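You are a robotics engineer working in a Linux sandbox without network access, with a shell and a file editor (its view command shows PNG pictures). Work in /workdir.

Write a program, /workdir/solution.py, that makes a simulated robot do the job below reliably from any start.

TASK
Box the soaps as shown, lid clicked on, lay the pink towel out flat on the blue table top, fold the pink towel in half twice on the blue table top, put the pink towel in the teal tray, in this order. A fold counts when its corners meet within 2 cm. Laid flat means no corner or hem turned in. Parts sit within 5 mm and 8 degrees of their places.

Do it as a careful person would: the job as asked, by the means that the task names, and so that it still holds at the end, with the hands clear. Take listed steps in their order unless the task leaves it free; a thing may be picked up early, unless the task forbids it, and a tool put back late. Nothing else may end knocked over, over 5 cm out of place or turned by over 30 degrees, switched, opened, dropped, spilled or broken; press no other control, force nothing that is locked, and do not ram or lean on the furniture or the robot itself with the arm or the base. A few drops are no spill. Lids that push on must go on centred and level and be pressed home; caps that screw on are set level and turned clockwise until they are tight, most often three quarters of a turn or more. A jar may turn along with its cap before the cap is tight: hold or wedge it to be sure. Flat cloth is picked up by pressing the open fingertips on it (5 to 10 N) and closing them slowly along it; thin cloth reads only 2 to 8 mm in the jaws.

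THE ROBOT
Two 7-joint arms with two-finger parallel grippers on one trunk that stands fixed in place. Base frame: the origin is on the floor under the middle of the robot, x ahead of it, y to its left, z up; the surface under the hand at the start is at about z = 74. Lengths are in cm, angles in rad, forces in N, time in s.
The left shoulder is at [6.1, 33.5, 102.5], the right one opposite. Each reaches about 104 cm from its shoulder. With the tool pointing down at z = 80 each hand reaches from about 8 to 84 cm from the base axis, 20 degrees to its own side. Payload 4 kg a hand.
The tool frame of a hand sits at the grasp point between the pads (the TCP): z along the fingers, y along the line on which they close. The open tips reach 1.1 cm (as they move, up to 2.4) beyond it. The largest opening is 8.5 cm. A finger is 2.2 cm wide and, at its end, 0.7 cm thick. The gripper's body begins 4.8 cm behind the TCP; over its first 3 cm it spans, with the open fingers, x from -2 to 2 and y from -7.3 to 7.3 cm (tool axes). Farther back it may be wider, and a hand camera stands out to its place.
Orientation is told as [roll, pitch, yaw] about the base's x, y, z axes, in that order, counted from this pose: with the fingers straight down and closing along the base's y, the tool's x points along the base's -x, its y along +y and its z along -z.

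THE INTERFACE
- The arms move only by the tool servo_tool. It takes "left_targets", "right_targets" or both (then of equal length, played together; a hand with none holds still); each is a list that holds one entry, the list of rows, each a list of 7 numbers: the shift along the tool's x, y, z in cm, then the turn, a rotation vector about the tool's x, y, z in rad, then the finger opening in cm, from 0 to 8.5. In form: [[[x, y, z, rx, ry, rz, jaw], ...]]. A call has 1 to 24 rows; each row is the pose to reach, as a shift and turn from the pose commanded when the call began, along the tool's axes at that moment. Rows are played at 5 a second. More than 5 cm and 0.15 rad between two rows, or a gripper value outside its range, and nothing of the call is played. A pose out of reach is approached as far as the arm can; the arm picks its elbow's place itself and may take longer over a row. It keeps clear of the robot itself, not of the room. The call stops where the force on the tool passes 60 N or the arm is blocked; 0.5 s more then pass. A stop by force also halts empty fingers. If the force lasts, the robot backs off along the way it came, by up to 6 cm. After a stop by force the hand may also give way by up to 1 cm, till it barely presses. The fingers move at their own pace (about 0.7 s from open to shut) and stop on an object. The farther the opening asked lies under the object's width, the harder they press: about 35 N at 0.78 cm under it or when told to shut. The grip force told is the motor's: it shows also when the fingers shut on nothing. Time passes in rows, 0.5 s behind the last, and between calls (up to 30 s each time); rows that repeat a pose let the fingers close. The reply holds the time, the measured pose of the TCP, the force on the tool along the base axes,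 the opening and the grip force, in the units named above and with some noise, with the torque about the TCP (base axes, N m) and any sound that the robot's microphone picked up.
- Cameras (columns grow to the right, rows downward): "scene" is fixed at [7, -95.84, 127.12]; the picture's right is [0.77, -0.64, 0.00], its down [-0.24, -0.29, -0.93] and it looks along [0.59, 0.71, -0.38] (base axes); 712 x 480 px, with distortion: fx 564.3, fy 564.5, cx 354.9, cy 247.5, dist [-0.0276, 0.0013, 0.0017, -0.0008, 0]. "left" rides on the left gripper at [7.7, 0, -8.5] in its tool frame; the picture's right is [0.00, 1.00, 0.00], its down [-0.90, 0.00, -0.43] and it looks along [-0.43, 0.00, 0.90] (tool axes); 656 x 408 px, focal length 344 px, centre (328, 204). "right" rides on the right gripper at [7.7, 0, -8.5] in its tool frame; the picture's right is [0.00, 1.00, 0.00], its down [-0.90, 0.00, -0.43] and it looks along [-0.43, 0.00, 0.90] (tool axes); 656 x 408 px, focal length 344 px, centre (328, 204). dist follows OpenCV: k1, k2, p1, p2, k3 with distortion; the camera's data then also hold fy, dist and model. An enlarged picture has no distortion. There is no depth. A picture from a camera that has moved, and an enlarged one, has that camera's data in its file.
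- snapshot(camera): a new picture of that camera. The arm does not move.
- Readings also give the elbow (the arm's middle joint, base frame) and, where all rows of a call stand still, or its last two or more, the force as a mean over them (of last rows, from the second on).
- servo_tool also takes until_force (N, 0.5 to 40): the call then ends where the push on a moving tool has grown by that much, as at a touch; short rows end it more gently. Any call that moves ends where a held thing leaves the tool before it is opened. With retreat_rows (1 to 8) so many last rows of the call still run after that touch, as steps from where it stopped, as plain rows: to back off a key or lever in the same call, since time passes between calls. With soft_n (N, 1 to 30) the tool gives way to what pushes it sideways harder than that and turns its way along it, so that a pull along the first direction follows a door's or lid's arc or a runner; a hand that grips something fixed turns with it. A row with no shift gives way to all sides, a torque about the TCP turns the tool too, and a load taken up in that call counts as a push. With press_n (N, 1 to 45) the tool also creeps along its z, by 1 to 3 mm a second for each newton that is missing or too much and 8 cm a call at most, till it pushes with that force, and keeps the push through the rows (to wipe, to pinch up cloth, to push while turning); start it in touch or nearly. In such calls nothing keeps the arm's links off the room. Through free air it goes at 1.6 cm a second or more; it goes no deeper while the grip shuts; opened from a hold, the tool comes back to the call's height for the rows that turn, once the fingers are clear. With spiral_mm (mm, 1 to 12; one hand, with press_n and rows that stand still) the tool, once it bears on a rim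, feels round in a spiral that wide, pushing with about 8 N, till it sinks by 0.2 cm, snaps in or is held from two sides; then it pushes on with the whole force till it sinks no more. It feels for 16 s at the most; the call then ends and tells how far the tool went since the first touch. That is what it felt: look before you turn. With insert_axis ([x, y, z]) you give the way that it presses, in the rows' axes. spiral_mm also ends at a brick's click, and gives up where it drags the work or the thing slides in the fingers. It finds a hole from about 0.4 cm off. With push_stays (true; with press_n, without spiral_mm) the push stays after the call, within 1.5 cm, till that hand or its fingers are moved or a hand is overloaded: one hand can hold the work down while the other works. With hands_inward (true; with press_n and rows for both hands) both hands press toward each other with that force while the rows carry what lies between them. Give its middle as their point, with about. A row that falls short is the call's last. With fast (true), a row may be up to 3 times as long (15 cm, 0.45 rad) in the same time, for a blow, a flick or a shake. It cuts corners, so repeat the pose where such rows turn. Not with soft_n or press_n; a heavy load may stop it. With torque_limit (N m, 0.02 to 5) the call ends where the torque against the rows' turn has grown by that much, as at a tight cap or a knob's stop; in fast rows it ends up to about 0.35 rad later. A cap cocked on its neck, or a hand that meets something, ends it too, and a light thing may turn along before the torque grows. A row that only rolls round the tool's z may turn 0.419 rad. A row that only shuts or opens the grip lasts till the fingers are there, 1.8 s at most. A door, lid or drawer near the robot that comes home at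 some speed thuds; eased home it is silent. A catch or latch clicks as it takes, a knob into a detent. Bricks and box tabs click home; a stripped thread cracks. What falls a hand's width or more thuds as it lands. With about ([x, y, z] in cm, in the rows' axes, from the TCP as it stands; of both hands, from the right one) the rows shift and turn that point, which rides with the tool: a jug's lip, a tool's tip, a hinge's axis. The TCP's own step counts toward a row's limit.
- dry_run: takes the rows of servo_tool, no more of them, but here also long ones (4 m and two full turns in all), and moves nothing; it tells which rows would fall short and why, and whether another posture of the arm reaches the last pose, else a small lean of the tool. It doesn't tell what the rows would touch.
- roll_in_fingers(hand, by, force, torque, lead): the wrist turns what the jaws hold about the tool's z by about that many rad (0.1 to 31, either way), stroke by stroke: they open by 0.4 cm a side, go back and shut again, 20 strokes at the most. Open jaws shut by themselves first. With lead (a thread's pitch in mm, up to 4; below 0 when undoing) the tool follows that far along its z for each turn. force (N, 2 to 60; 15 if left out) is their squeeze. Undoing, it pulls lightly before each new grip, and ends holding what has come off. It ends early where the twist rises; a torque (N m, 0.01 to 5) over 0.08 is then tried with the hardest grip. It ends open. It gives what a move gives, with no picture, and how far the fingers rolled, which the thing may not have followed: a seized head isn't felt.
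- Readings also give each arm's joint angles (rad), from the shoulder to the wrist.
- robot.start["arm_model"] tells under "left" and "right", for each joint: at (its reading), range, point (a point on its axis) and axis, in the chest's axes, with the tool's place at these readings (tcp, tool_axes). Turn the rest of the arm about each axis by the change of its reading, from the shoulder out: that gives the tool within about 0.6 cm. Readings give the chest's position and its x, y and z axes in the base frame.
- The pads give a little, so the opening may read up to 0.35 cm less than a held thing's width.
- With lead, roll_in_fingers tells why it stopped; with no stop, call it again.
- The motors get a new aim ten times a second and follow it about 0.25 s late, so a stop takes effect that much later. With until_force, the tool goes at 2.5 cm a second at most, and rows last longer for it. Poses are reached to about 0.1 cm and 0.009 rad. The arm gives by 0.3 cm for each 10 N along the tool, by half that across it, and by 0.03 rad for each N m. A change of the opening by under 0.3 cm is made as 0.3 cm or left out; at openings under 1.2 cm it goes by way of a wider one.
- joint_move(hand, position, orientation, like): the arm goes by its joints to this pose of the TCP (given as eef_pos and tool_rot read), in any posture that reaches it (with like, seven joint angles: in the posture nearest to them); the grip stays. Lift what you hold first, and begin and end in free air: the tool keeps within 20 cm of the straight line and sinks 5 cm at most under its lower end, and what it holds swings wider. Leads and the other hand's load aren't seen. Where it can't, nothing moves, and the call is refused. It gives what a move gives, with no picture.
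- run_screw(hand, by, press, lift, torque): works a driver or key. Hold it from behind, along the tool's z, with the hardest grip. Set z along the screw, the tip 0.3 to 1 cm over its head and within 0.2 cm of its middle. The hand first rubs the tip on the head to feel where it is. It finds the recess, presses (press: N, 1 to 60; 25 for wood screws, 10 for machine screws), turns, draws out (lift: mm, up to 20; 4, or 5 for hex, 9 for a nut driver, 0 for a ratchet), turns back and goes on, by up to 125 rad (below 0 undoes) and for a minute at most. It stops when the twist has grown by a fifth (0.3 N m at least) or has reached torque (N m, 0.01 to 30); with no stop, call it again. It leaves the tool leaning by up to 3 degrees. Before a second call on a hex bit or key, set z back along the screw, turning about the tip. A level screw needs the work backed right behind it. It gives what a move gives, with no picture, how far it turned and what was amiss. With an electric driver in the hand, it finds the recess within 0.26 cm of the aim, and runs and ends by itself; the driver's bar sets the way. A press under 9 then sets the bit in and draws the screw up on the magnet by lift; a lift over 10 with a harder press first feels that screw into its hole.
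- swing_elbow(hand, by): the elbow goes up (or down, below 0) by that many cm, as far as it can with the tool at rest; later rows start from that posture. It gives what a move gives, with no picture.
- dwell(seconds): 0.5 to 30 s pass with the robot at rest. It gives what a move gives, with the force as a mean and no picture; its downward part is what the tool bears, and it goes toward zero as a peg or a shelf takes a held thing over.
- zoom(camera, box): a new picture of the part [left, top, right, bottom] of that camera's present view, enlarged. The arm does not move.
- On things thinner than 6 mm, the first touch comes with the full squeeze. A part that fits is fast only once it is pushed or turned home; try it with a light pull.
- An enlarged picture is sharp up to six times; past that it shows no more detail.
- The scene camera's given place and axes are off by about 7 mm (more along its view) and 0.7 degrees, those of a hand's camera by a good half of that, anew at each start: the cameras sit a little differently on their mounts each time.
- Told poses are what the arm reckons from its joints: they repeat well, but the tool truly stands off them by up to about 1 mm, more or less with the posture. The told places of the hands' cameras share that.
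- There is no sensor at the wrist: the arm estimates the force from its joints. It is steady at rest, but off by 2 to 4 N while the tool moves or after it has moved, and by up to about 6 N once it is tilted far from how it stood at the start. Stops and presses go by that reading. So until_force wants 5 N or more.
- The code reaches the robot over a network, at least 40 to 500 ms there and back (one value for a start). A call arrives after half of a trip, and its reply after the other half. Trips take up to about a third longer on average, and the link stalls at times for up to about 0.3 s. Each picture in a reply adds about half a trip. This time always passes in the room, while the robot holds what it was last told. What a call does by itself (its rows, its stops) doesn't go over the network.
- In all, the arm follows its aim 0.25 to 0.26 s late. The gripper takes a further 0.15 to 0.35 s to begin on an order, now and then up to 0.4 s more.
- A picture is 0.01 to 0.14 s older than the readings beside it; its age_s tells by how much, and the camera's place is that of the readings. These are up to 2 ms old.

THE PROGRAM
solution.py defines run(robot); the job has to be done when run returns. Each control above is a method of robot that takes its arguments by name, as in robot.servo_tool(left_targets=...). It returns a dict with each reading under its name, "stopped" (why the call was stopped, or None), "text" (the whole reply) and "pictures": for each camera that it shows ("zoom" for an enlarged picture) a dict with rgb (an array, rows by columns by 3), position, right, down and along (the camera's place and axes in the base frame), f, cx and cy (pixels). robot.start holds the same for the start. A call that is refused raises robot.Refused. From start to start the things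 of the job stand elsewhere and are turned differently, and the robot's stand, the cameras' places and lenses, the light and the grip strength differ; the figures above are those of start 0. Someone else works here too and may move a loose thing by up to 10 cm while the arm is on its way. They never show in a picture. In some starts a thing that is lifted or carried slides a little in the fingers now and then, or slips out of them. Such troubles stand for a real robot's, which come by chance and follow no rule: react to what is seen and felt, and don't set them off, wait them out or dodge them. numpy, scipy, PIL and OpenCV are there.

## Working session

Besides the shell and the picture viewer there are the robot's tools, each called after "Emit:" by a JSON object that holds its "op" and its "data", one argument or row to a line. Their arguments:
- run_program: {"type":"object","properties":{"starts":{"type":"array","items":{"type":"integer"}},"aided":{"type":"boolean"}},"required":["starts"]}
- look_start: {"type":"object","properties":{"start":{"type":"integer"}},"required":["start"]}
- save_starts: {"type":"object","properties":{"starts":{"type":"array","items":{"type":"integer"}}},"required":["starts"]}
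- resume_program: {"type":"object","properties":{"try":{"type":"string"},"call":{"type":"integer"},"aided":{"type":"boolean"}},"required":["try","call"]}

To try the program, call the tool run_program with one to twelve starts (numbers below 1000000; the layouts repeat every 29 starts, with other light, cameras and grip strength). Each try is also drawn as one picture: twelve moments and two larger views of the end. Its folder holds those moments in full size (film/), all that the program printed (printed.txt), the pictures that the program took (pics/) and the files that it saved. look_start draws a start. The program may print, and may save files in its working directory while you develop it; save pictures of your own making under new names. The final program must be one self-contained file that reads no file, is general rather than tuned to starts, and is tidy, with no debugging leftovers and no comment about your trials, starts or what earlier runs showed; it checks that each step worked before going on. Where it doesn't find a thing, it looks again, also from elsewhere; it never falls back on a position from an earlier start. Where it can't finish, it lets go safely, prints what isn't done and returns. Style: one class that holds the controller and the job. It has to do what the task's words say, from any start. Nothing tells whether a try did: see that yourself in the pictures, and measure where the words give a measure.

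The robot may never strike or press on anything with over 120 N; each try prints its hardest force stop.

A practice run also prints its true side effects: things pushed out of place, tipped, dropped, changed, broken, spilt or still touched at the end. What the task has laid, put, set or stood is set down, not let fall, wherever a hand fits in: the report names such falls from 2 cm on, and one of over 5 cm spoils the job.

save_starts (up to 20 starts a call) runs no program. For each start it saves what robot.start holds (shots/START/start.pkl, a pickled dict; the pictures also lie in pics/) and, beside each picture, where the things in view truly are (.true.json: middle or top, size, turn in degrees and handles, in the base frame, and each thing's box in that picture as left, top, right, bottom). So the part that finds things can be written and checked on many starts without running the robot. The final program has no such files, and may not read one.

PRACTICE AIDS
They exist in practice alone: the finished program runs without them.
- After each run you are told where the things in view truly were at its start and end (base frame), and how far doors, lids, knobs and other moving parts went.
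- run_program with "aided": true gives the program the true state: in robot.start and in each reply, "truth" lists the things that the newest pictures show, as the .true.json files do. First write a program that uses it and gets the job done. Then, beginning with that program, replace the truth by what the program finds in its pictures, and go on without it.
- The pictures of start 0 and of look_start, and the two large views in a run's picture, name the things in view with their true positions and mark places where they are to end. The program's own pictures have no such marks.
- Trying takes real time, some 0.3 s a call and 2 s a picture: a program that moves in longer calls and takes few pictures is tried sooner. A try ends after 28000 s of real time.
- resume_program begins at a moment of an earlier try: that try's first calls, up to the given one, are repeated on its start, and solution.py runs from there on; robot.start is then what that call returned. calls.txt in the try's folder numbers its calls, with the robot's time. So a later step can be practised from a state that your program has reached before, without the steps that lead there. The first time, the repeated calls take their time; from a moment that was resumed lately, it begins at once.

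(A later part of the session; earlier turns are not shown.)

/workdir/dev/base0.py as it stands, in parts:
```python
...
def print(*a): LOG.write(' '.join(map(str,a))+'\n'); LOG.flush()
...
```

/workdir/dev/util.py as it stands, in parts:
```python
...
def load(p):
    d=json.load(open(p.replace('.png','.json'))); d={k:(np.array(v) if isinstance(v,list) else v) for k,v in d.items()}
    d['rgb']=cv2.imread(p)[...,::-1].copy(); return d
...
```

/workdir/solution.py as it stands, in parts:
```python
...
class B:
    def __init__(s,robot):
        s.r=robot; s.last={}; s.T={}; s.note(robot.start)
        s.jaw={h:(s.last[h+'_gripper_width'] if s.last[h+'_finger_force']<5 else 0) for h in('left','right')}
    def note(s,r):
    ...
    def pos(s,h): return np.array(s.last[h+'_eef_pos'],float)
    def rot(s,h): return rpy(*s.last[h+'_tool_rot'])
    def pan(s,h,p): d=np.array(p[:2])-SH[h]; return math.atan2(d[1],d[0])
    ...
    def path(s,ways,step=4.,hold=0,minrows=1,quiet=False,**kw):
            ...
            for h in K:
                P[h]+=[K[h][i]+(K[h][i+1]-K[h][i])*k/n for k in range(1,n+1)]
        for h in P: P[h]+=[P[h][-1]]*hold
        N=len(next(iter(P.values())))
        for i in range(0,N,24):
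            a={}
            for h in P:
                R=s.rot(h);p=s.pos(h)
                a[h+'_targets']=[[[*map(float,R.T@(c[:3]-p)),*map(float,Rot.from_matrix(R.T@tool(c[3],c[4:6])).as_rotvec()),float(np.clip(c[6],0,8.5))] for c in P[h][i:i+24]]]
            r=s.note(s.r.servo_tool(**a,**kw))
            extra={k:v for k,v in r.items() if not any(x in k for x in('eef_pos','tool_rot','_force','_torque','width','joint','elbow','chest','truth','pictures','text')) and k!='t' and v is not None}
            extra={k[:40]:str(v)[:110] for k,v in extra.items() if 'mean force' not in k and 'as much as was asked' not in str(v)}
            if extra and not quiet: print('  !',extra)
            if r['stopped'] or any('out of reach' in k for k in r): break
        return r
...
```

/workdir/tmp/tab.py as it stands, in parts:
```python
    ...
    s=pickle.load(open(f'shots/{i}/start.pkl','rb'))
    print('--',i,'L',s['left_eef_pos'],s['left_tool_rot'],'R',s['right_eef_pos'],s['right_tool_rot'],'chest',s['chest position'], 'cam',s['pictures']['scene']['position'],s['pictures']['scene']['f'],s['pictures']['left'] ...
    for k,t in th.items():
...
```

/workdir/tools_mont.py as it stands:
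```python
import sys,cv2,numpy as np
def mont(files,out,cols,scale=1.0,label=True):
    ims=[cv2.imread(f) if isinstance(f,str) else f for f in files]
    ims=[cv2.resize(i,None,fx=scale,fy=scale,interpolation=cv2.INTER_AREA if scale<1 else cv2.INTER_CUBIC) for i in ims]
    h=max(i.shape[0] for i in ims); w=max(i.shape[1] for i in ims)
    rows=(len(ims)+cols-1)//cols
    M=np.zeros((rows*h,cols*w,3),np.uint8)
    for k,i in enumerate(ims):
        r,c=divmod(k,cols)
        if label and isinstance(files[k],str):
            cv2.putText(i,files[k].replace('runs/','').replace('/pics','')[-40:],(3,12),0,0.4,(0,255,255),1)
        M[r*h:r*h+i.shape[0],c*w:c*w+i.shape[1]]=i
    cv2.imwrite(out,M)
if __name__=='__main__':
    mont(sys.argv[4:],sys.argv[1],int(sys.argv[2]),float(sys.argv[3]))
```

Emit:
{"op": "resume_program", "data": {
  "try": "014_start93",
  "call": 35,
  "aided": true
}}

```text
start 93: the program ran to its end; ended at 136 s after 24 calls; force stops 0; side effects: none; picture: runs/016_start93/film.png
truly, at the start (base frame, cm): soap dish middle [57.6, 24.1, 75.1], turned -101.0 degrees; drain grid middle [45.4, 24.2, 75.4], turned -96.0 degrees; green soap middle [41.5, 36.2, 75.2], turned 97.0 degrees; green soap middle [38.6, 26.1, 75.2], turned 96.0 degrees; soap dish lid middle [71.3, 29.7, 75.4], turned -132.0 degrees; pink towel middle [57.8, -6.4, 76.2], its own corners [[67.4, -3.8, 74.5], [61.8, -15.5, 74.3], [61.1, -20.6, 74.5], [54.7, 5.4, 76.2]], 30% lying open; blue table top top [69.2, -3.0, 74.0], turned -90.0 degrees; towel tray top [54.0, -41.7, 74.4], turned -60.0 degrees
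truly, at the end (base frame, cm): soap dish middle [57.6, 24.1, 75.1], turned -101.0 degrees; drain grid middle [45.4, 24.2, 75.4], turned -96.0 degrees; green soap middle [41.5, 36.2, 75.2], turned 97.0 degrees; green soap middle [38.6, 26.1, 75.2], turned 96.0 degrees; soap dish lid middle [71.3, 29.7, 75.4], turned -132.0 degrees; pink towel middle [54.0, -42.2, 76.0], its own corners [[57.4, -32.4, 74.7], [58.8, -32.4, 76.2], [60.2, -32.5, 74.7], [57.5, -33.9, 75.2]], 26% lying open; blue table top top [69.2, -3.0, 74.0], turned -90.0 degrees; towel tray top [54.0, -41.7, 74.4], turned -60.0 degrees; teal tray middle [54.0, -41.7, 75.7], turned -60.0 degrees
```

Emit:
{"op": "resume_program", "data": {
  "try": "014_start93",
  "call": 35,
  "aided": true
}}

```text
start 93: the program ran to its end; ended at 137 s after 25 calls; force stops 0; side effects: none; picture: runs/017_start93/film.png
truly, at the start (base frame, cm): soap dish middle [57.6, 24.1, 75.1], turned -101.0 degrees; drain grid middle [45.4, 24.2, 75.4], turned -96.0 degrees; green soap middle [41.5, 36.2, 75.2], turned 97.0 degrees; green soap middle [38.6, 26.1, 75.2], turned 96.0 degrees; soap dish lid middle [71.3, 29.7, 75.4], turned -132.0 degrees; pink towel middle [57.8, -6.4, 76.2], its own corners [[67.4, -3.8, 74.5], [61.8, -15.5, 74.3], [61.1, -20.6, 74.5], [54.7, 5.4, 76.2]], 30% lying open; blue table top top [69.2, -3.0, 74.0], turned -90.0 degrees; towel tray top [54.0, -41.7, 74.4], turned -60.0 degrees
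truly, at the end (base frame, cm): soap dish middle [57.6, 24.1, 75.1], turned -101.0 degrees; drain grid middle [45.4, 24.2, 75.4], turned -96.0 degrees; green soap middle [41.5, 36.2, 75.2], turned 97.0 degrees; green soap middle [38.6, 26.1, 75.2], turned 96.0 degrees; soap dish lid middle [71.3, 29.7, 75.4], turned -132.0 degrees; pink towel middle [54.3, -40.6, 75.6], its own corners [[59.4, -32.0, 74.7], [61.2, -31.1, 76.1], [62.3, -31.4, 76.5], [59.4, -32.1, 75.3]], 28% lying open; blue table top top [69.2, -3.0, 74.0], turned -90.0 degrees; towel tray top [54.0, -41.7, 74.4], turned -60.0 degrees; teal tray middle [54.0, -41.7, 75.7], turned -60.0 degrees
```

```bash
cd /workdir; cat runs/016_start93/log.txt; echo; cat runs/017_start93/log.txt; cat v.sh; ls runs/016_start93/pics | tail -20
```

```text
start towel [[38.5, 13.5, 74.3], [39.6, -23.3, 74.8], [39.6, -23.7, 75.5], [38.7, 13.3, 75.8]] 75.8 0.51 
pressed 90.9 r [46.86, -21.68, 76.24] F [-2.1, -0.3, 6.8] w 6.07
shut 94.8 r [46.76, -19.42, 77.02] F [-1.3, -2.4, 8.5] w 0.89
held towel [[38.7, 13.2, 74.3], [41.8, -23.3, 75.0], [41.5, -23.4, 75.6], [38.9, 13.0, 75.7]] 77.6 0.47 
over towel [[38.9, 12.9, 74.3], [39.9, 6.9, 77.0], [38.8, 8.2, 77.0], [39.0, 12.8, 74.9]] 78.7 0.24 
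fold2 towel [[39.0, 12.6, 74.3], [38.9, 13.5, 76.1], [39.4, 15.3, 74.3], [39.0, 12.4, 74.9]] 77.4 0.28 
pressed 113.5 r [45.04, 11.35, 76.49] F [-0.8, 0.2, 7.5] w 7.01
shut 117.8 r [45.34, 8.93, 77.49] F [0.5, 0.4, 10.7] w 1.03
held towel [[40.7, 10.8, 74.3], [40.4, 7.7, 81.1], [40.6, 11.8, 75.3], [41.0, 10.6, 75.7]] 81.1 0.22 
hang towel [[40.3, 3.3, 94.2], [40.1, 0.0, 100.0], [40.8, 3.8, 94.8], [41.1, 2.7, 95.0]] 100.0 0.1 
in towel [[56.2, -33.9, 77.0], [54.1, -35.3, 82.6], [57.7, -33.9, 77.3], [55.4, -35.1, 77.3]] 82.6 0.24 
end towel [[57.4, -32.4, 74.7], [58.8, -32.4, 76.2], [60.2, -32.5, 74.7], [57.5, -33.9, 75.2]] 79.5 0.26 
178.7176399230957

start towel [[38.5, 13.5, 74.3], [39.6, -23.3, 74.8], [39.6, -23.7, 75.5], [38.7, 13.3, 75.8]] 75.8 0.51 
pressed 91.1 r [46.87, -22.7, 76.57] F [-1.9, -1.9, 6.0] w 5.04
shut 95.0 r [46.88, -21.31, 76.82] F [-0.1, -2.3, 7.6] w 1.15
held towel [[38.6, 13.3, 74.3], [40.8, -24.0, 74.7], [40.5, -23.7, 77.0], [38.8, 13.1, 75.7]] 77.0 0.49 
over towel [[38.6, 12.9, 74.3], [43.5, 5.8, 78.4], [39.5, 10.2, 79.7], [38.7, 12.7, 75.4]] 80.2 0.23 
fold2 towel [[38.6, 12.2, 74.3], [39.2, 14.4, 75.8], [38.7, 16.0, 74.3], [38.6, 12.0, 74.8]] 78.3 0.27 
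pressed 114.7 r [44.85, 12.72, 76.89] F [1.3, 1.6, 6.9] w 6.07
shut 118.6 r [45.14, 11.29, 77.62] F [1.8, 0.0, 10.9] w 1.15
held towel [[39.8, 12.4, 76.1], [40.8, 11.9, 80.8], [39.8, 13.8, 75.3], [39.8, 12.0, 76.7]] 80.8 0.24 
hang towel [[40.0, 4.7, 95.8], [41.3, 1.3, 100.0], [39.8, 6.3, 95.2], [39.8, 4.1, 96.3]] 100.0 0.1 
in towel [[57.5, -33.2, 78.3], [55.7, -36.0, 82.7], [59.4, -32.7, 77.6], [57.0, -33.3, 78.7]] 82.7 0.24 
end towel [[59.4, -32.0, 74.7], [61.2, -31.1, 76.1], [62.3, -31.4, 76.5], [59.4, -32.1, 75.3]] 77.6 0.28 
177.97906041145325
#!/bin/bash
# v.sh runprefix cols scale [glob]
cd /workdir
F=""
for D in runs/$1*; do F="$F $(ls $D/pics/*.png | grep -v 000_ | grep -E "${4:-.}" | tail -${5:-100})"; done
python3 tools_mont.py tmp/m.png $2 $3 $F
049_zoom.json
049_zoom.png
050_right.json
050_right.png
055_right.json
055_right.png
058_right.json
058_right.png
063_right.json
063_right.png
068_right.json
068_right.png
070_zoom.json
070_zoom.png
074_right.json
074_right.png
079_right.json
079_right.png
```

```bash
cd /workdir; python3 tools_mont.py tmp/m.png 4 0.6 $(ls runs/016_start93/pics/*.png | tail -8) $(ls runs/017_start93/pics/*.png | tail -8)
```

```text
(no output)
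```

View /workdir/tmp/m.png

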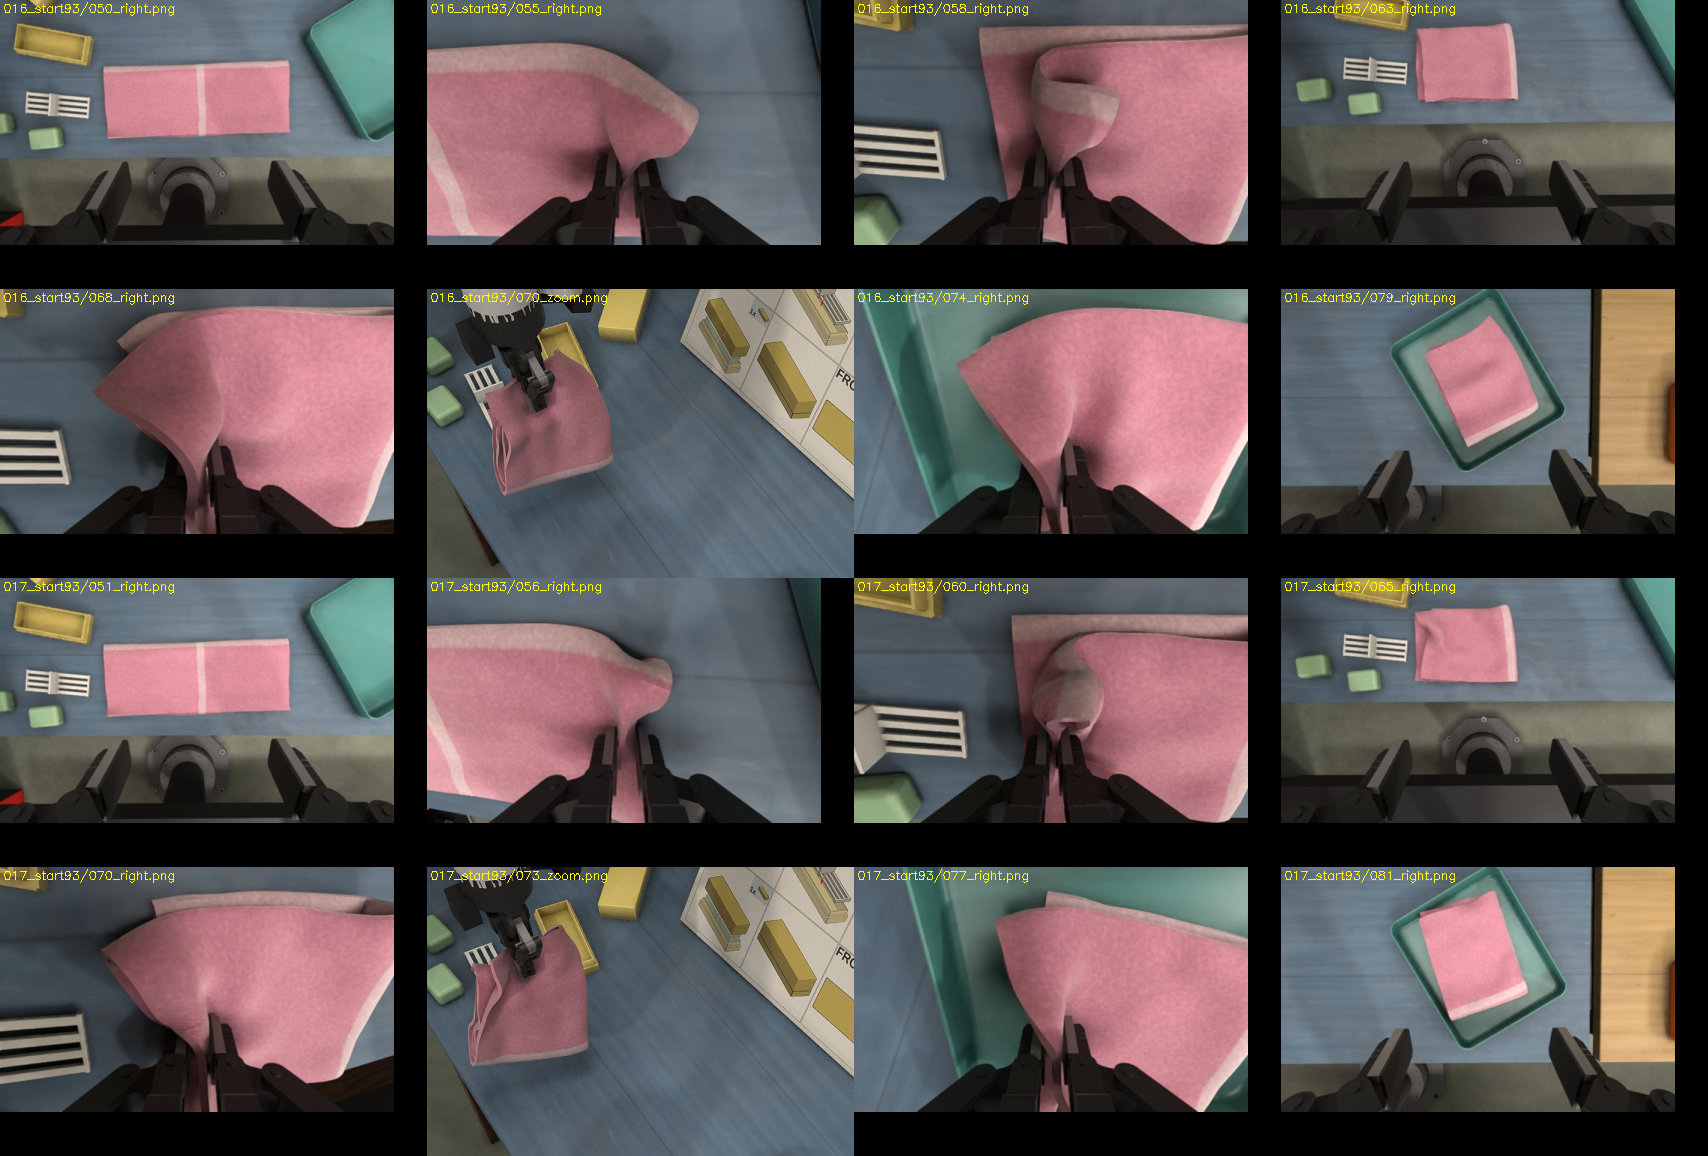

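```bash
cd /workdir
python3 - <<'E'
import pickle,json,glob,numpy as np
for n in range(16):
    s=pickle.load(open(f'shots/{n}/start.pkl','rb'))
    T={}
    for f in glob.glob(f'shots/{n}/pics/*.true.json'):
        d=json.load(open(f))
        d=d if isinstance(d,list) else d.get('things',d)
        for t in d:
            k=t['name']; c=t.get('middle',t.get('centre',t.get('top')))
            T[(k,tuple(c))]=t
    o=''
    for (k,c),t in sorted(T.items()):
        if k in('soap dish','drain grid','green soap','soap dish lid'):
            o+=' %s(%.0f,%.0f,%s r%.0f)'%({'soap dish':'D','drain grid':'G','green soap':'S','soap dish lid':'L'}[k],c[0],c[1],round(t.get('turn',t.get('turned',t.get('yaw_deg',0)))),np.hypot(c[0]-6.1,c[1]-33.5))
    print(n,np.round(s['left_eef_pos']).astype(int),np.round(s['right_eef_pos']).astype(int),np.round(s['left_joint angles'],1)[[0,2,4,6]],np.round(s['right_joint angles'],1)[[0,2,4,6]],o)
print(list(T.values())[:3])
print(s['arm_model']['left'])
E
```

```text
0 [ 55  45 100] [ 37  -4 106] [ 0.2  0.7 -0.4 -2.6] [ 0.7 -0.1  0.   2.4]  G(50,19,0 r46) S(48,38,0 r42) S(67,52,0 r64) D(68,26,0 r62) L(88,28,0 r82)
1 [ 50  38 104] [53 -9 99] [ 0.6  1.1 -0.4 -2.6] [ 0.2 -0.6  0.3  2.4]  G(42,26,0 r37) S(39,15,0 r38) S(53,44,0 r48) D(56,26,0 r51) L(83,35,0 r77)
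2 [ 45  31 109] [ 45  -9 108] [-0.8 -1.7  0.7  2.4] [ 0.3 -0.4  0.1  2.5]  G(48,53,0 r47) S(42,37,0 r37) S(73,21,0 r68) D(46,23,0 r41) L(65,33,0 r59)
3 [ 42  19 107] [ 44 -14 108] [ 0.  -0.4  0.1  2.7] [-0.  -0.7  0.2  2.5]  G(43,15,0 r41) S(39,33,0 r33) S(57,7,0 r58) D(58,34,0 r52) L(63,21,0 r58)
4 [ 48  25 105] [ 53 -10  99] [-0.2 -0.6  0.2  2.8] [ 0.2 -0.5  0.3  2.5]  G(48,32,0 r42) S(42,7,0 r45) S(50,18,0 r47) D(58,38,0 r53) L(79,24,0 r73)
5 [ 51  36 103] [ 46  -6 107] [ 0.5  0.9 -0.4 -2.7] [ 0.5 -0.1  0.   2.5]  G(54,24,0 r49) S(45,32,0 r39) S(64,22,0 r59) D(69,38,0 r63) L(81,23,0 r76)
6 [ 52  31 104] [ 54  -9 100] [-0.6 -1.2  0.6  2.6] [ 0.2 -0.6  0.3  2.4]  G(45,24,0 r40) S(39,26,0 r33) S(42,36,0 r36) D(58,24,0 r52) L(71,30,0 r65)
7 [ 53  43 100] [ 53 -12 101] [ 0.2  0.6 -0.3 -2.7] [ 0.1 -0.6  0.3  2.5]  G(49,23,0 r44) S(40,10,0 r41) S(41,37,0 r35) D(58,31,0 r52) L(81,31,0 r75)
8 [ 49  23 102] [ 44 -12 109] [-0.1 -0.5  0.2  2.7] [ 0.1 -0.5  0.2  2.5]  G(47,13,0 r46) S(45,25,0 r40) S(49,39,0 r43) D(65,17,0 r61) L(79,26,0 r73)
9 [ 55  38 103] [ 37  -3 105] [ 0.4  0.9 -0.4 -2.7] [ 0.7 -0.1  0.   2.4]  G(44,49,0 r41) S(37,25,0 r32) S(52,16,0 r49) D(40,36,0 r34) L(59,30,0 r53)
10 [ 47  27 108] [ 44 -13 105] [-0.4 -0.8  0.2  2.8] [ 0.  -0.7  0.2  2.4]  G(43,30,0 r37) S(34,12,0 r35) S(38,41,0 r33) D(50,10,0 r50) L(68,29,0 r63)
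11 [ 50  22 102] [ 44 -11 108] [-0.2 -0.7  0.3  2.6] [ 0.2 -0.4  0.1  2.5]  G(46,26,0 r41) S(43,-2,0 r52) S(46,39,0 r40) D(61,16,0 r58) L(75,26,0 r69)
12 [ 50  39 107] [54 -9 99] [ 0.5  1.  -0.4 -2.6] [ 0.2 -0.6  0.3  2.4]  G(50,37,0 r44) S(47,26,0 r41) S(52,54,0 r51) D(66,40,0 r60) L(77,46,0 r72)
13 [ 41  20 108] [ 44 -15 108] [-0.6 -1.4  0.5  2.3] [-0.1 -0.7  0.2  2.5]  G(48,24,0 r43) S(51,11,0 r50) S(60,48,0 r56) D(62,24,0 r57) L(78,20,0 r73)
14 [ 49  23 103] [ 43 -16 106] [-0.3 -0.9  0.4  2.6] [-0.1 -0.8  0.2  2.5]  G(62,24,0 r56) S(44,27,0 r38) S(49,-5,0 r58) D(56,10,0 r56) L(78,18,0 r73)
15 [ 51  44 104] [ 53 -12 100] [ 0.4  1.1 -0.5 -2.5] [ 0.1 -0.6  0.3  2.4]  G(52,37,0 r46) S(44,51,0 r42) S(44,19,0 r41) D(58,23,0 r53) L(77,28,0 r71)
[{'name': 'soap dish', 'centre': [57.9, 23.0, 75.1], 'size': [14.4, 5.8, 2.2], 'yaw': 24.0, 'tilt': 0, 'foot_top_z': [74.0, 76.2], 'box': [81, 114, 202, 242]}, {'name': 'drain grid', 'centre': [51.9, 37.1, 75.4], 'size': [13.0, 4.4, 2.8], 'yaw': 162.0, 'tilt': 0, 'foot_top_z': [74.0, 76.8], 'box': [232, 62, 299, 188]}, {'name': 'green soap', 'centre': [43.8, 51.2, 75.2], 'size': [5.8, 4.1, 2.5], 'yaw': -14.0, 'tilt': 0, 'foot_top_z': [74.0, 76.5], 'box': [373, 11, 431, 83]}]
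{'at': [0.4112, 0.52255, 1.08298, 1.44356, -0.46077, 1.44775, -2.46999], 'range': [[-3.05433, 3.05433], [-2.19911, 2.19911], [-3.05433, 3.05433], [0.03491, 2.53073], [-3.05433, 3.05433], [-2.04204, 2.04204], [-3.05433, 3.05433]], 'point': [[6.0, 33.0, -12.84], [6.22, 33.49, 0.0], [16.09, 29.88, 18.23], [26.05, 25.22, 36.18], [42.58, 37.6, 33.36], [50.83, 44.12, 32.07], [50.86, 44.11, 15.32]], 'axis': [[0.0, 0.0, -1.0], [0.3997, 0.9167, 0.0], [0.4575, -0.1995, 0.8666], [-0.5144, 0.7356, 0.4409], [0.7776, 0.6168, -0.122], [-0.6215, 0.7834, -0.0005], [0.001, 0.0001, -1.0]], 'slides': [False, False, False, False, False, False, False], 'tcp': [50.87, 44.11, 1.12], 'tool_axes': [[-1.0, 0.0008, -0.001], [0.0008, 1.0, 0.0001], [0.001, 0.0001, -1.0]]}
```

```bash
cd /workdir; python3 - <<'E'
import pickle,json,glob,numpy as np,cv2
def rect(c,s,a):
    a=np.radians(a); u=np.array([np.cos(a),np.sin(a)]); v=np.array([-u[1],u[0]])
    return np.array([np.array(c[:2])+u*s[0]/2*i+v*s[1]/2*j for i,j in((1,1),(1,-1),(-1,-1),(-1,1))])
ims=[]
names=set()
for n in range(16):
    T={}
    for f in glob.glob(f'shots/{n}/pics/*.true.json'):
        d=json.load(open(f))
        d=d if isinstance(d,list) else d.get('things',d)
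        for t in d:
            k=t['name']; c=t.get('middle',t.get('centre',t.get('top')))
            T[(k,tuple(c))]=t
    im=np.full((300,440,3),255,np.uint8)
    P=lambda p:np.round(np.stack([(70-np.array(p)[...,1])*3.2,(112-np.array(p)[...,0])*3.2],-1)).astype(np.int32)
    for (k,c),t in T.items():
        names.add(k)
        if n==13 and k not in('soap dish','drain grid','green soap','soap dish lid'): print(t)
        if 'own_corners' in t:
            for i,q in enumerate(t['own_corners']): cv2.putText(im,str(i),tuple(P(q[:2])+[-4,4]),0,0.45,(200,0,255),1)
            cv2.circle(im,tuple(P(c[:2])),30,(200,150,255),1)
        elif 'size' in t:
            col={'soap dish':(0,160,255),'drain grid':(0,0,0),'green soap':(0,180,0),'soap dish lid':(0,0,255)}.get(k,(150,100,0))
            cv2.polylines(im,[P(rect(c,t['size'],t['yaw']))],True,col,1)
    cv2.circle(im,tuple(P([6.1,33.5])),int(71*3.2),(180,180,180),1)
    cv2.putText(im,str(n),(5,20),0,0.7,(0,0,0),2)
    ims.append(im)
print(names)
cv2.imwrite('tmp/m.png',np.vstack([np.hstack(ims[i:i+4]) for i in range(0,16,4)]))
E
```

```text
{'name': 'pink towel', 'centre': [64.1, -8.7, 76.0], 'corners': [[73.6, -7.5, 74.3], [63.4, 3.9, 74.9], [54.4, -9.2, 74.3], [63.7, -23.9, 75.8]], 'top_z': 80.2, 'own_corners': [[73.6, -7.5, 74.3], [65.8, -18.4, 74.3], [63.7, -23.9, 75.8], [63.4, 3.9, 74.9]], 'lies_open': 0.31, 'box': [19, 206, 212, 312]}
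{'name': 'blue table top', 'top': [74.2, -3.0, 74.0], 'size': [118.0, 68.0], 'yaw': -90.0}
{'name': 'towel tray', 'top': [63.3, -38.4, 74.4], 'size': [21.4, 25.4], 'yaw': -83.0}
{'blue table top', 'green soap', 'drain grid', 'soap dish', 'soap dish lid', 'teal tray', 'pink towel', 'towel tray', 'leaflet'}
```

View /workdir/tmp/m.png

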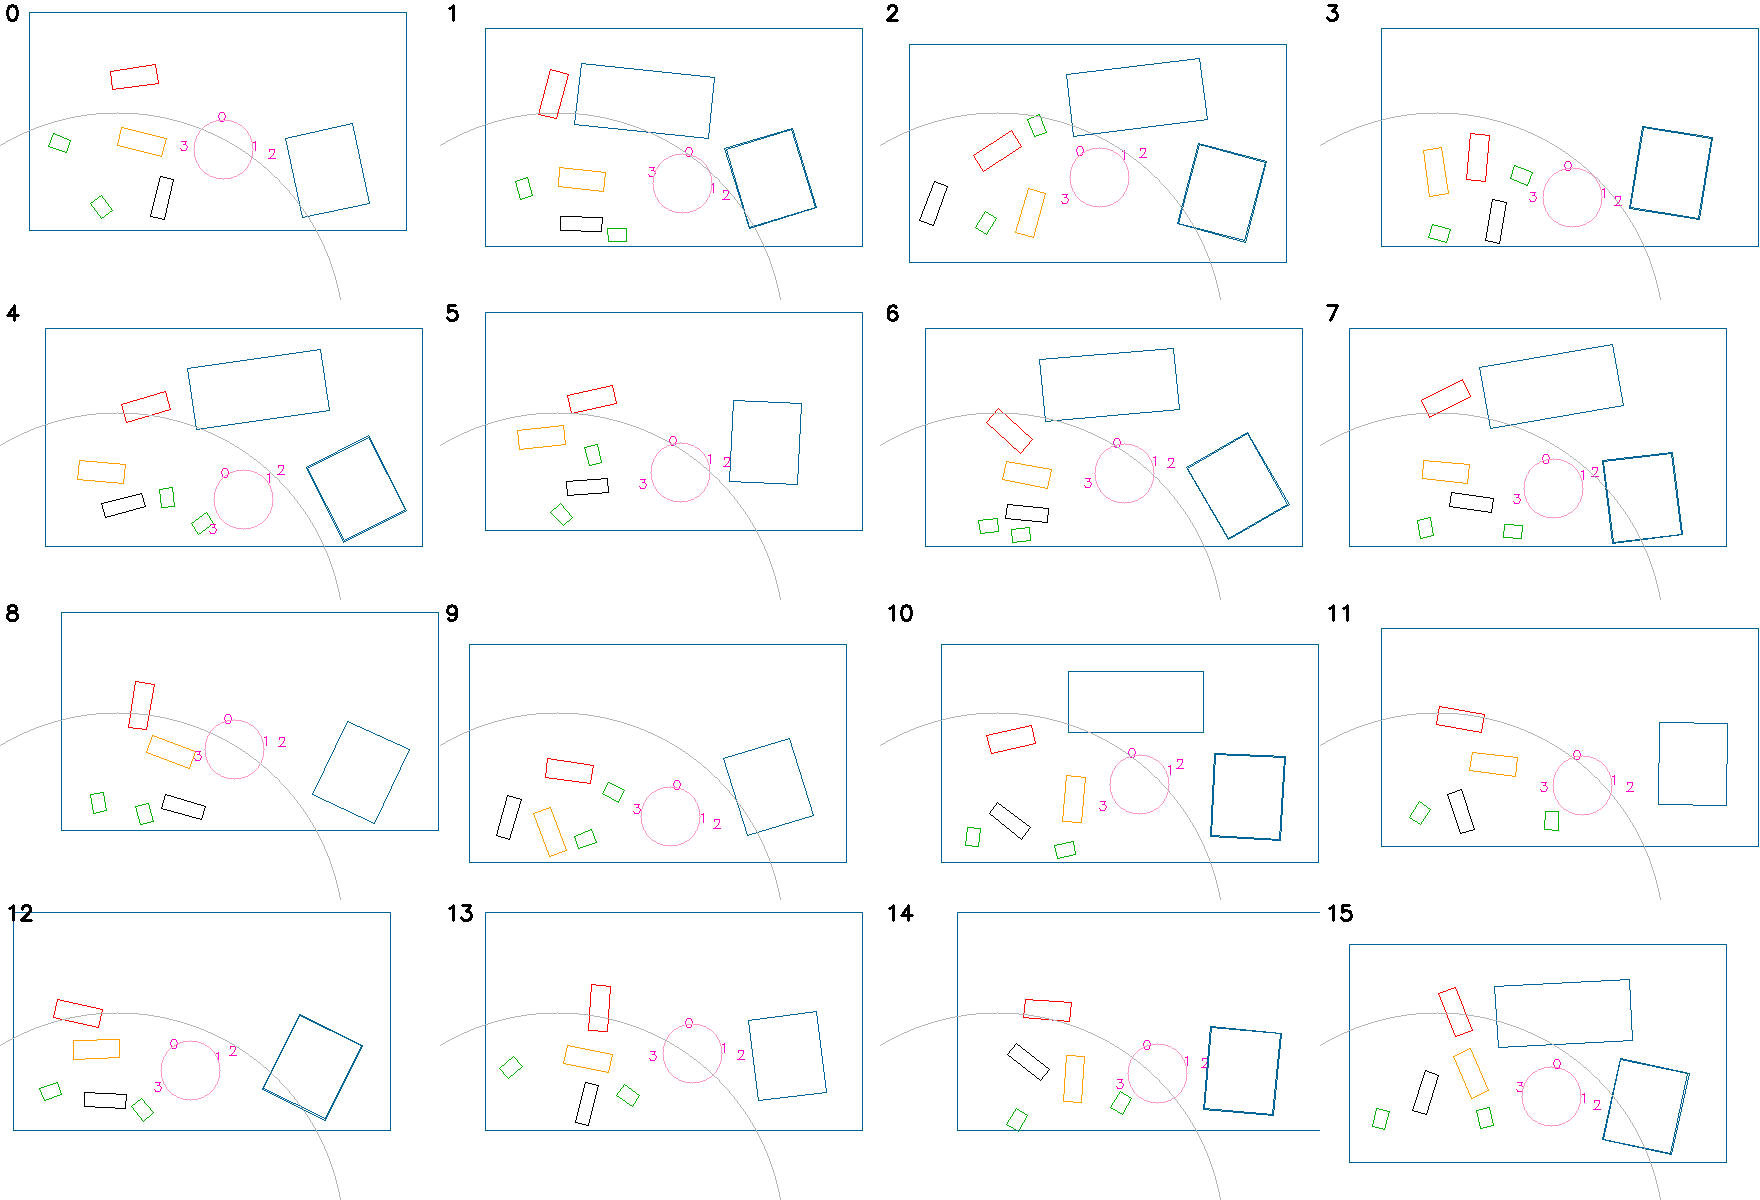

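View /workdir/start0/pics/000_scene.png

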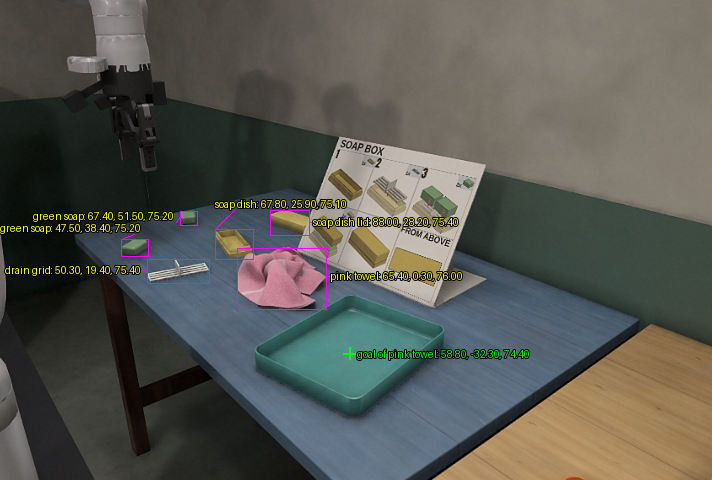

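```bash
cd /workdir; mkdir -p src; cat > src/a_head.py <<'E'
"""Box the soaps, then spread the towel, fold it twice and put it in the tray.

Lengths are in cm, angles in rad, places in the robot's base frame. A hand's pose is
[x, y, z, yaw, lean x, lean y, jaw]: yaw is pi with the camera on the far side, and the
lean is the way the fingers point off the vertical. A thing's place is [x, y, yaw].
"""
import itertools
import math
from types import SimpleNamespace as Record

import cv2
import numpy as np
from scipy import ndimage
from scipy.optimize import least_squares
from scipy.spatial.transform import Rotation

PI = math.pi
HANDS = ("left", "right")
SIDE = {"left": 1.0, "right": -1.0}
POINTING_DOWN = np.diag([-1.0, 1.0, -1.0])
UPRIGHT = (0.0, 0.0)

TABLE = 74.0
WRIST = 31.0        # from the TCP back to the middle of the wrist
REACH = 71.5        # from the shoulder to the wrist, short of a straight elbow
OPEN = 8.5
E
cat > src/b_geom.py <<'E'


def unit(vector):
    vector = np.asarray(vector, float)
    return vector / max(np.linalg.norm(vector), 1e-9)


def heading(angle):
    return np.array([math.cos(angle), math.sin(angle)])


def bearing(vector):
    return math.atan2(vector[1], vector[0])


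def leftward(vector):
    return np.array([-vector[1], vector[0]])


def nearest(angle, reference, period=2 * PI):
    """The angle, changed by whole periods to lie nearest to the reference."""
    return (angle - reference + period / 2) % period - period / 2 + reference


def turn(*vector):
    return Rotation.from_rotvec(vector).as_matrix()


def tool_axes(yaw, lean=UPRIGHT):
    return turn(lean[1], -lean[0], 0) @ turn(0, 0, yaw) @ POINTING_DOWN
E
cat > src/c_motion.py <<'E'


class SoapAndTowelJob:
    def __init__(self, robot):
        self.robot = robot
        self.reading = dict(robot.start)
        self.jaw = {hand: OPEN for hand in HANDS}
        chest = np.array(robot.start["chest position"])
        self.shoulder = {hand: chest + [6.1, 33.3 * SIDE[hand], 0] for hand in HANDS}

    # ------------------------------------------------------------------ arms

    def call(self, control, **arguments):
        reply = getattr(self.robot, control)(**arguments)
        self.reading.update(reply)
        return reply

    def position(self, hand):
        return np.array(self.reading[hand + "_eef_pos"], float)

    def axes(self, hand):
        return Rotation.from_euler("xyz", self.reading[hand + "_tool_rot"]).as_matrix() @ POINTING_DOWN

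    def width(self, hand):
        return self.reading[hand + "_gripper_width"]

    def easy_yaw(self, hand, point):
        """The yaw that leaves the last joint in the middle of its range."""
        return PI + bearing(np.asarray(point[:2]) - self.shoulder[hand][:2])

    def pose(self, hand):
        axes, position = self.axes(hand), self.position(hand)
        lean = unit(axes[:2, 2]) * math.acos(min(1.0, -axes[2, 2]))
        level = turn(lean[1], -lean[0], 0).T @ axes @ POINTING_DOWN
        wound = self.easy_yaw(hand, position) - SIDE[hand] * self.reading[hand + "_joint angles"][6]
        return np.array([*position, nearest(bearing(level[:2, 0]), wound), *lean, self.jaw[hand]])

    def move(self, ways, pace=4.0, rows=1, rest=0, **options):
        """Leads the hands through their waypoints together; tells whether they got to the end.

        A waypoint may give "at" or "by", "yaw", "lean" and "jaw"; the rest stays as it is.
        """
        stops = {hand: [self.pose(hand)] for hand in ways}
        for hand, way in ways.items():
            for waypoint in way:
                pose = stops[hand][-1].copy()
                pose[:3] = waypoint.get("at", pose[:3] + waypoint.get("by", 0.0))
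                if "yaw" in waypoint:
                    pose[3] = nearest(waypoint["yaw"], self.easy_yaw(hand, pose))
                pose[4:6] = waypoint.get("lean", pose[4:6])
                pose[6] = self.jaw[hand] = float(np.clip(waypoint.get("jaw", pose[6]), 0, OPEN))
                stops[hand].append(pose)
        stops = np.array(list(stops.values()))
        track = []
        for start, end in zip(stops.swapaxes(0, 1), stops.swapaxes(0, 1)[1:]):
            change = end - start
            shift = np.linalg.norm(change[:, :3], axis=1).max()
            twist = (abs(change[:, 3]) + np.linalg.norm(change[:, 4:6], axis=1)).max()
            count = max(rows, math.ceil(shift / pace), math.ceil(twist / 0.13))
            track += [start + change * k / count for k in range(1, count + 1)]
        track += [track[-1]] * rest
        for first in range(0, len(track), 24):
            targets = {hand + "_targets": [[self.row(hand, poses[k]) for poses in track[first:first + 24]]]
                       for k, hand in enumerate(ways)}
            reply = self.call("servo_tool", **targets, **options)
            if reply["stopped"] or any("out of reach" in key for key in reply):
                return False
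        return True

    def row(self, hand, pose):
        back = self.axes(hand).T
        twist = Rotation.from_matrix(back @ tool_axes(pose[3], pose[4:6])).as_rotvec()
        shift = back @ (pose[:3] - self.position(hand))
        return [float(value) for value in (*shift, *twist, np.clip(pose[6], 0, OPEN))]

    def go(self, hand, *way, **options):
        return self.move({hand: way}, **options)
E
cat > dev/proxy.py <<'E'


# ---- dev proxy
import os as _os, pickle as _pk, time as _time
_LOG = open('log.txt', 'w')
def log(*a):
    _LOG.write(' '.join(str(np.round(x, 2).tolist()) if isinstance(x, np.ndarray) else '%.2f' % x if isinstance(x, float) else str(x) for x in a) + '\n'); _LOG.flush()
class Proxy:
    def __init__(s, robot):
        s.r = robot; s.start = robot.start; s.Refused = robot.Refused; s.T = {}; s.shots = []; s.n = 0; s.t = 0; s.see(robot.start)
    def see(s, r):
        seen = {}
        for t in r.get('truth', []): seen.setdefault(t['name'], []).append(t)
        s.T.update(seen); s.t = r.get('t', s.t)
        if r.get('pictures'):
            s.shots.append(dict(n=s.n, truth=r.get('truth'), cams=list(r['pictures']), reading={k: v for k, v in r.items() if k not in ('pictures', 'truth', 'text', 'arm_model')}))
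            _pk.dump(s.shots, open('shots.pkl', 'wb'))
        x = {k[:44]: str(v)[:150] for k, v in r.items() if not any(w in k for w in ('eef_pos', 'tool_rot', '_force', '_torque', 'width', 'joint angles', 'elbow', 'chest', 'truth', 'pictures', 'text', 'mean force', 'arm_model', 'so far')) and k != 't' and v is not None and 'as much as was asked' not in str(v)}
        if x: log('   ! #%d' % s.n, x)
        return r
    def __getattr__(s, name):
        def f(**kw):
            s.n += 1
            return s.see(getattr(s.r, name)(**kw))
        return f
E
cat src/a_head.py src/b_geom.py src/c_motion.py dev/proxy.py > solution.py; cat >> solution.py <<'E'
def run(robot):
    t0=_time.time()
    P=Proxy(robot); j=SoapAndTowelJob(P)
    V=[(36,25,104,PI,0.42,0),(50,30,102,1.5*PI,0,-0.0),(50,22,102,0.5*PI,0,0.0),(61,25,107,PI,0.55,0)]
    for x,y,z,yaw,lx,ly in V:
        ok=j.move({'left':[dict(at=[x,y,z],yaw=yaw,lean=(lx,ly))],'right':[dict(at=[x,-y+3,z],yaw=-yaw,lean=(lx,-ly))]})
        log(ok,P.t,j.pose('left'),np.array(j.reading['left_joint angles']),np.array(j.reading['right_joint angles']))
        for h in HANDS: j.call('snapshot',camera=h)
    c=P.T['pink towel'][0]['centre']
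    j.move({'left':[dict(at=[45,40,100],yaw=PI,lean=(0,0))],'right':[dict(at=[c[0]-8,c[1],98],yaw=PI,lean=(0.42,0))]})
    j.call('snapshot',camera='right')
    j.go('right',dict(at=[c[0]-17,c[1],92],yaw=PI,lean=(0.75,0))); j.call('snapshot',camera='right')
    j.go('right',dict(at=[40,-30,100],yaw=PI,lean=(0,0)))
    for name in('drain grid','green soap','soap dish'):
        t=P.T[name][0]; c=t['centre']
        j.go('left',dict(at=[c[0],c[1],88],yaw=nearest(math.radians(t['yaw']),j.easy_yaw('left',c),PI)),dict(at=[c[0],c[1],83.5]))
        j.call('snapshot',camera='left')
    log(P.t,_time.time()-t0)
E
```

```text
(no output)
```

Emit:
{"op": "run_program", "data": {
  "starts": [0,1,2,3],
  "aided": true
}}

```text
start 0: the program ran to its end; ended at 49 s after 25 calls; force stops 0; side effects: none; picture: runs/018_start0/film.png
truly, at the start (base frame, cm): soap dish middle [67.8, 25.9, 75.1], turned -103.0 degrees; drain grid middle [50.3, 19.4, 75.4], turned -13.0 degrees; green soap middle [47.5, 38.4, 75.2], turned 36.0 degrees; green soap middle [67.4, 51.5, 75.2], turned 69.0 degrees; soap dish lid middle [88.0, 28.2, 75.4], turned -82.0 degrees; pink towel middle [65.4, 0.3, 76.0], its own corners [[75.4, 0.8, 74.3], [66.3, -9.4, 74.3], [63.8, -14.6, 76.1], [66.5, 12.7, 75.1]], 32% lying open; blue table top top [74.2, 2.0, 74.0], turned -90.0 degrees; towel tray top [58.8, -32.3, 74.4], turned -78.0 degrees
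truly, at the end (base frame, cm): soap dish middle [67.8, 25.9, 75.1], turned -103.0 degrees; drain grid middle [50.3, 19.4, 75.4], turned -13.0 degrees; green soap middle [47.5, 38.4, 75.2], turned 36.0 degrees; green soap middle [67.4, 51.5, 75.2], turned 69.0 degrees; soap dish lid middle [88.0, 28.2, 75.4], turned -82.0 degrees; pink towel middle [65.4, 0.3, 76.0], its own corners [[75.4, 0.8, 74.3], [66.3, -9.4, 74.3], [63.8, -14.6, 76.1], [66.5, 12.7, 75.1]], 32% lying open; towel tray top [58.8, -32.3, 74.4], turned -78.0 degrees; teal tray middle [58.8, -32.3, 75.7], turned -78.0 degrees; leaflet middle [89.3, -7.9, 87.3], turned -85.0 degrees

start 1: the program ran to its end; ended at 43 s after 25 calls; force stops 0; side effects: none; picture: runs/018_start1/film.png
truly, at the start (base frame, cm): soap dish middle [56.1, 25.8, 75.1], turned -96.0 degrees; drain grid middle [42.1, 26.0, 75.4], turned -92.0 degrees; green soap middle [53.3, 43.9, 75.2], turned 16.0 degrees; green soap middle [38.7, 14.7, 75.2], turned -88.0 degrees; soap dish lid middle [82.7, 34.6, 75.4], turned -15.0 degrees; pink towel middle [54.7, -5.5, 76.1], its own corners [[64.4, -7.6, 74.3], [53.4, -15.1, 74.3], [51.0, -19.2, 76.3], [58.3, 4.1, 75.9]], 31% lying open; blue table top top [69.2, -3.0, 74.0], turned -90.0 degrees; towel tray top [56.4, -33.2, 74.4], turned -73.0 degrees; teal tray middle [56.4, -33.2, 75.7], turned -73.0 degrees; leaflet middle [80.6, 6.2, 87.3], turned -96.0 degrees
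truly, at the end (base frame, cm): soap dish middle [56.1, 25.8, 75.1], turned -96.0 degrees; drain grid middle [42.1, 26.0, 75.4], turned -92.0 degrees; green soap middle [53.3, 43.9, 75.2], turned 16.0 degrees; green soap middle [38.7, 14.7, 75.2], turned -88.0 degrees; soap dish lid middle [82.7, 34.6, 75.4], turned -15.0 degrees; pink towel middle [54.7, -5.5, 76.1], its own corners [[64.4, -7.6, 74.3], [53.4, -15.1, 74.3], [51.0, -19.2, 76.3], [58.3, 4.1, 75.9]], 31% lying open; blue table top top [69.2, -3.0, 74.0], turned -90.0 degrees; teal tray middle [56.4, -33.2, 75.7], turned -73.0 degrees; leaflet middle [80.6, 6.2, 87.3], turned -96.0 degrees

start 2: the program ran to its end; ended at 43 s after 25 calls; force stops 0; side effects: none; picture: runs/018_start2/film.png
truly, at the start (base frame, cm): soap dish middle [45.6, 23.1, 75.1], turned 164.0 degrees; drain grid middle [48.5, 53.4, 75.4], turned 160.0 degrees; green soap middle [42.5, 37.0, 75.2], turned 148.0 degrees; green soap middle [72.8, 21.1, 75.2], turned -159.0 degrees; soap dish lid middle [64.9, 33.4, 75.4], turned 123.0 degrees; pink towel middle [56.8, 1.5, 76.0], its own corners [[64.8, 7.8, 75.7], [63.7, -6.0, 74.3], [64.3, -11.9, 74.3], [49.7, 12.5, 75.6]], 33% lying open; blue table top top [64.2, 2.0, 74.0], turned -90.0 degrees; towel tray top [51.9, -36.7, 74.4], turned -105.0 degrees; leaflet middle [81.7, -10.1, 87.3], turned -83.0 degrees; teal tray middle [51.9, -36.7, 75.7], turned -105.0 degrees
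truly, at the end (base frame, cm): soap dish middle [45.6, 23.1, 75.1], turned 164.0 degrees; drain grid middle [48.5, 53.4, 75.4], turned 160.0 degrees; green soap middle [42.5, 37.0, 75.2], turned 148.0 degrees; green soap middle [72.8, 21.1, 75.2], turned -159.0 degrees; soap dish lid middle [64.9, 33.4, 75.4], turned 123.0 degrees; pink towel middle [56.8, 1.5, 76.0], its own corners [[64.8, 7.8, 75.7], [63.7, -6.0, 74.3], [64.3, -11.9, 74.3], [49.7, 12.5, 75.6]], 33% lying open; blue table top top [64.2, 2.0, 74.0], turned -90.0 degrees; towel tray top [51.9, -36.7, 74.4], turned -105.0 degrees; teal tray middle [51.9, -36.7, 75.7], turned -105.0 degrees

start 3: the program ran to its end; ended at 40 s after 25 calls; force stops 0; side effects: none; picture: runs/018_start3/film.png
truly, at the start (base frame, cm): soap dish middle [58.4, 34.0, 75.1], turned -172.0 degrees; drain grid middle [43.0, 15.1, 75.4], turned -10.0 degrees; green soap middle [39.2, 32.8, 75.2], turned 73.0 degrees; green soap middle [57.3, 7.3, 75.2], turned 68.0 degrees; soap dish lid middle [62.9, 20.8, 75.4], turned -5.0 degrees; pink towel middle [50.4, -8.6, 76.0], its own corners [[60.0, -7.3, 74.4], [51.7, -18.3, 74.3], [49.3, -22.9, 76.1], [50.3, 3.7, 74.5]], 29% lying open; blue table top top [69.2, -8.0, 74.0], turned -90.0 degrees; towel tray top [58.1, -39.5, 74.4], turned -99.0 degrees; teal tray middle [58.1, -39.5, 75.7], turned -99.0 degrees
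truly, at the end (base frame, cm): soap dish middle [58.4, 34.0, 75.1], turned -172.0 degrees; drain grid middle [43.0, 15.1, 75.4], turned -10.0 degrees; green soap middle [39.2, 32.8, 75.2], turned 73.0 degrees; green soap middle [57.3, 7.3, 75.2], turned 68.0 degrees; soap dish lid middle [62.9, 20.8, 75.4], turned -5.0 degrees; pink towel middle [50.4, -8.6, 76.0], its own corners [[60.0, -7.3, 74.4], [51.7, -18.3, 74.3], [49.3, -22.9, 76.1], [50.3, 3.7, 74.5]], 29% lying open; blue table top top [69.2, -8.0, 74.0], turned -90.0 degrees; towel tray top [58.1, -39.5, 74.4], turned -99.0 degrees; teal tray middle [58.1, -39.5, 75.7], turned -99.0 degrees
```

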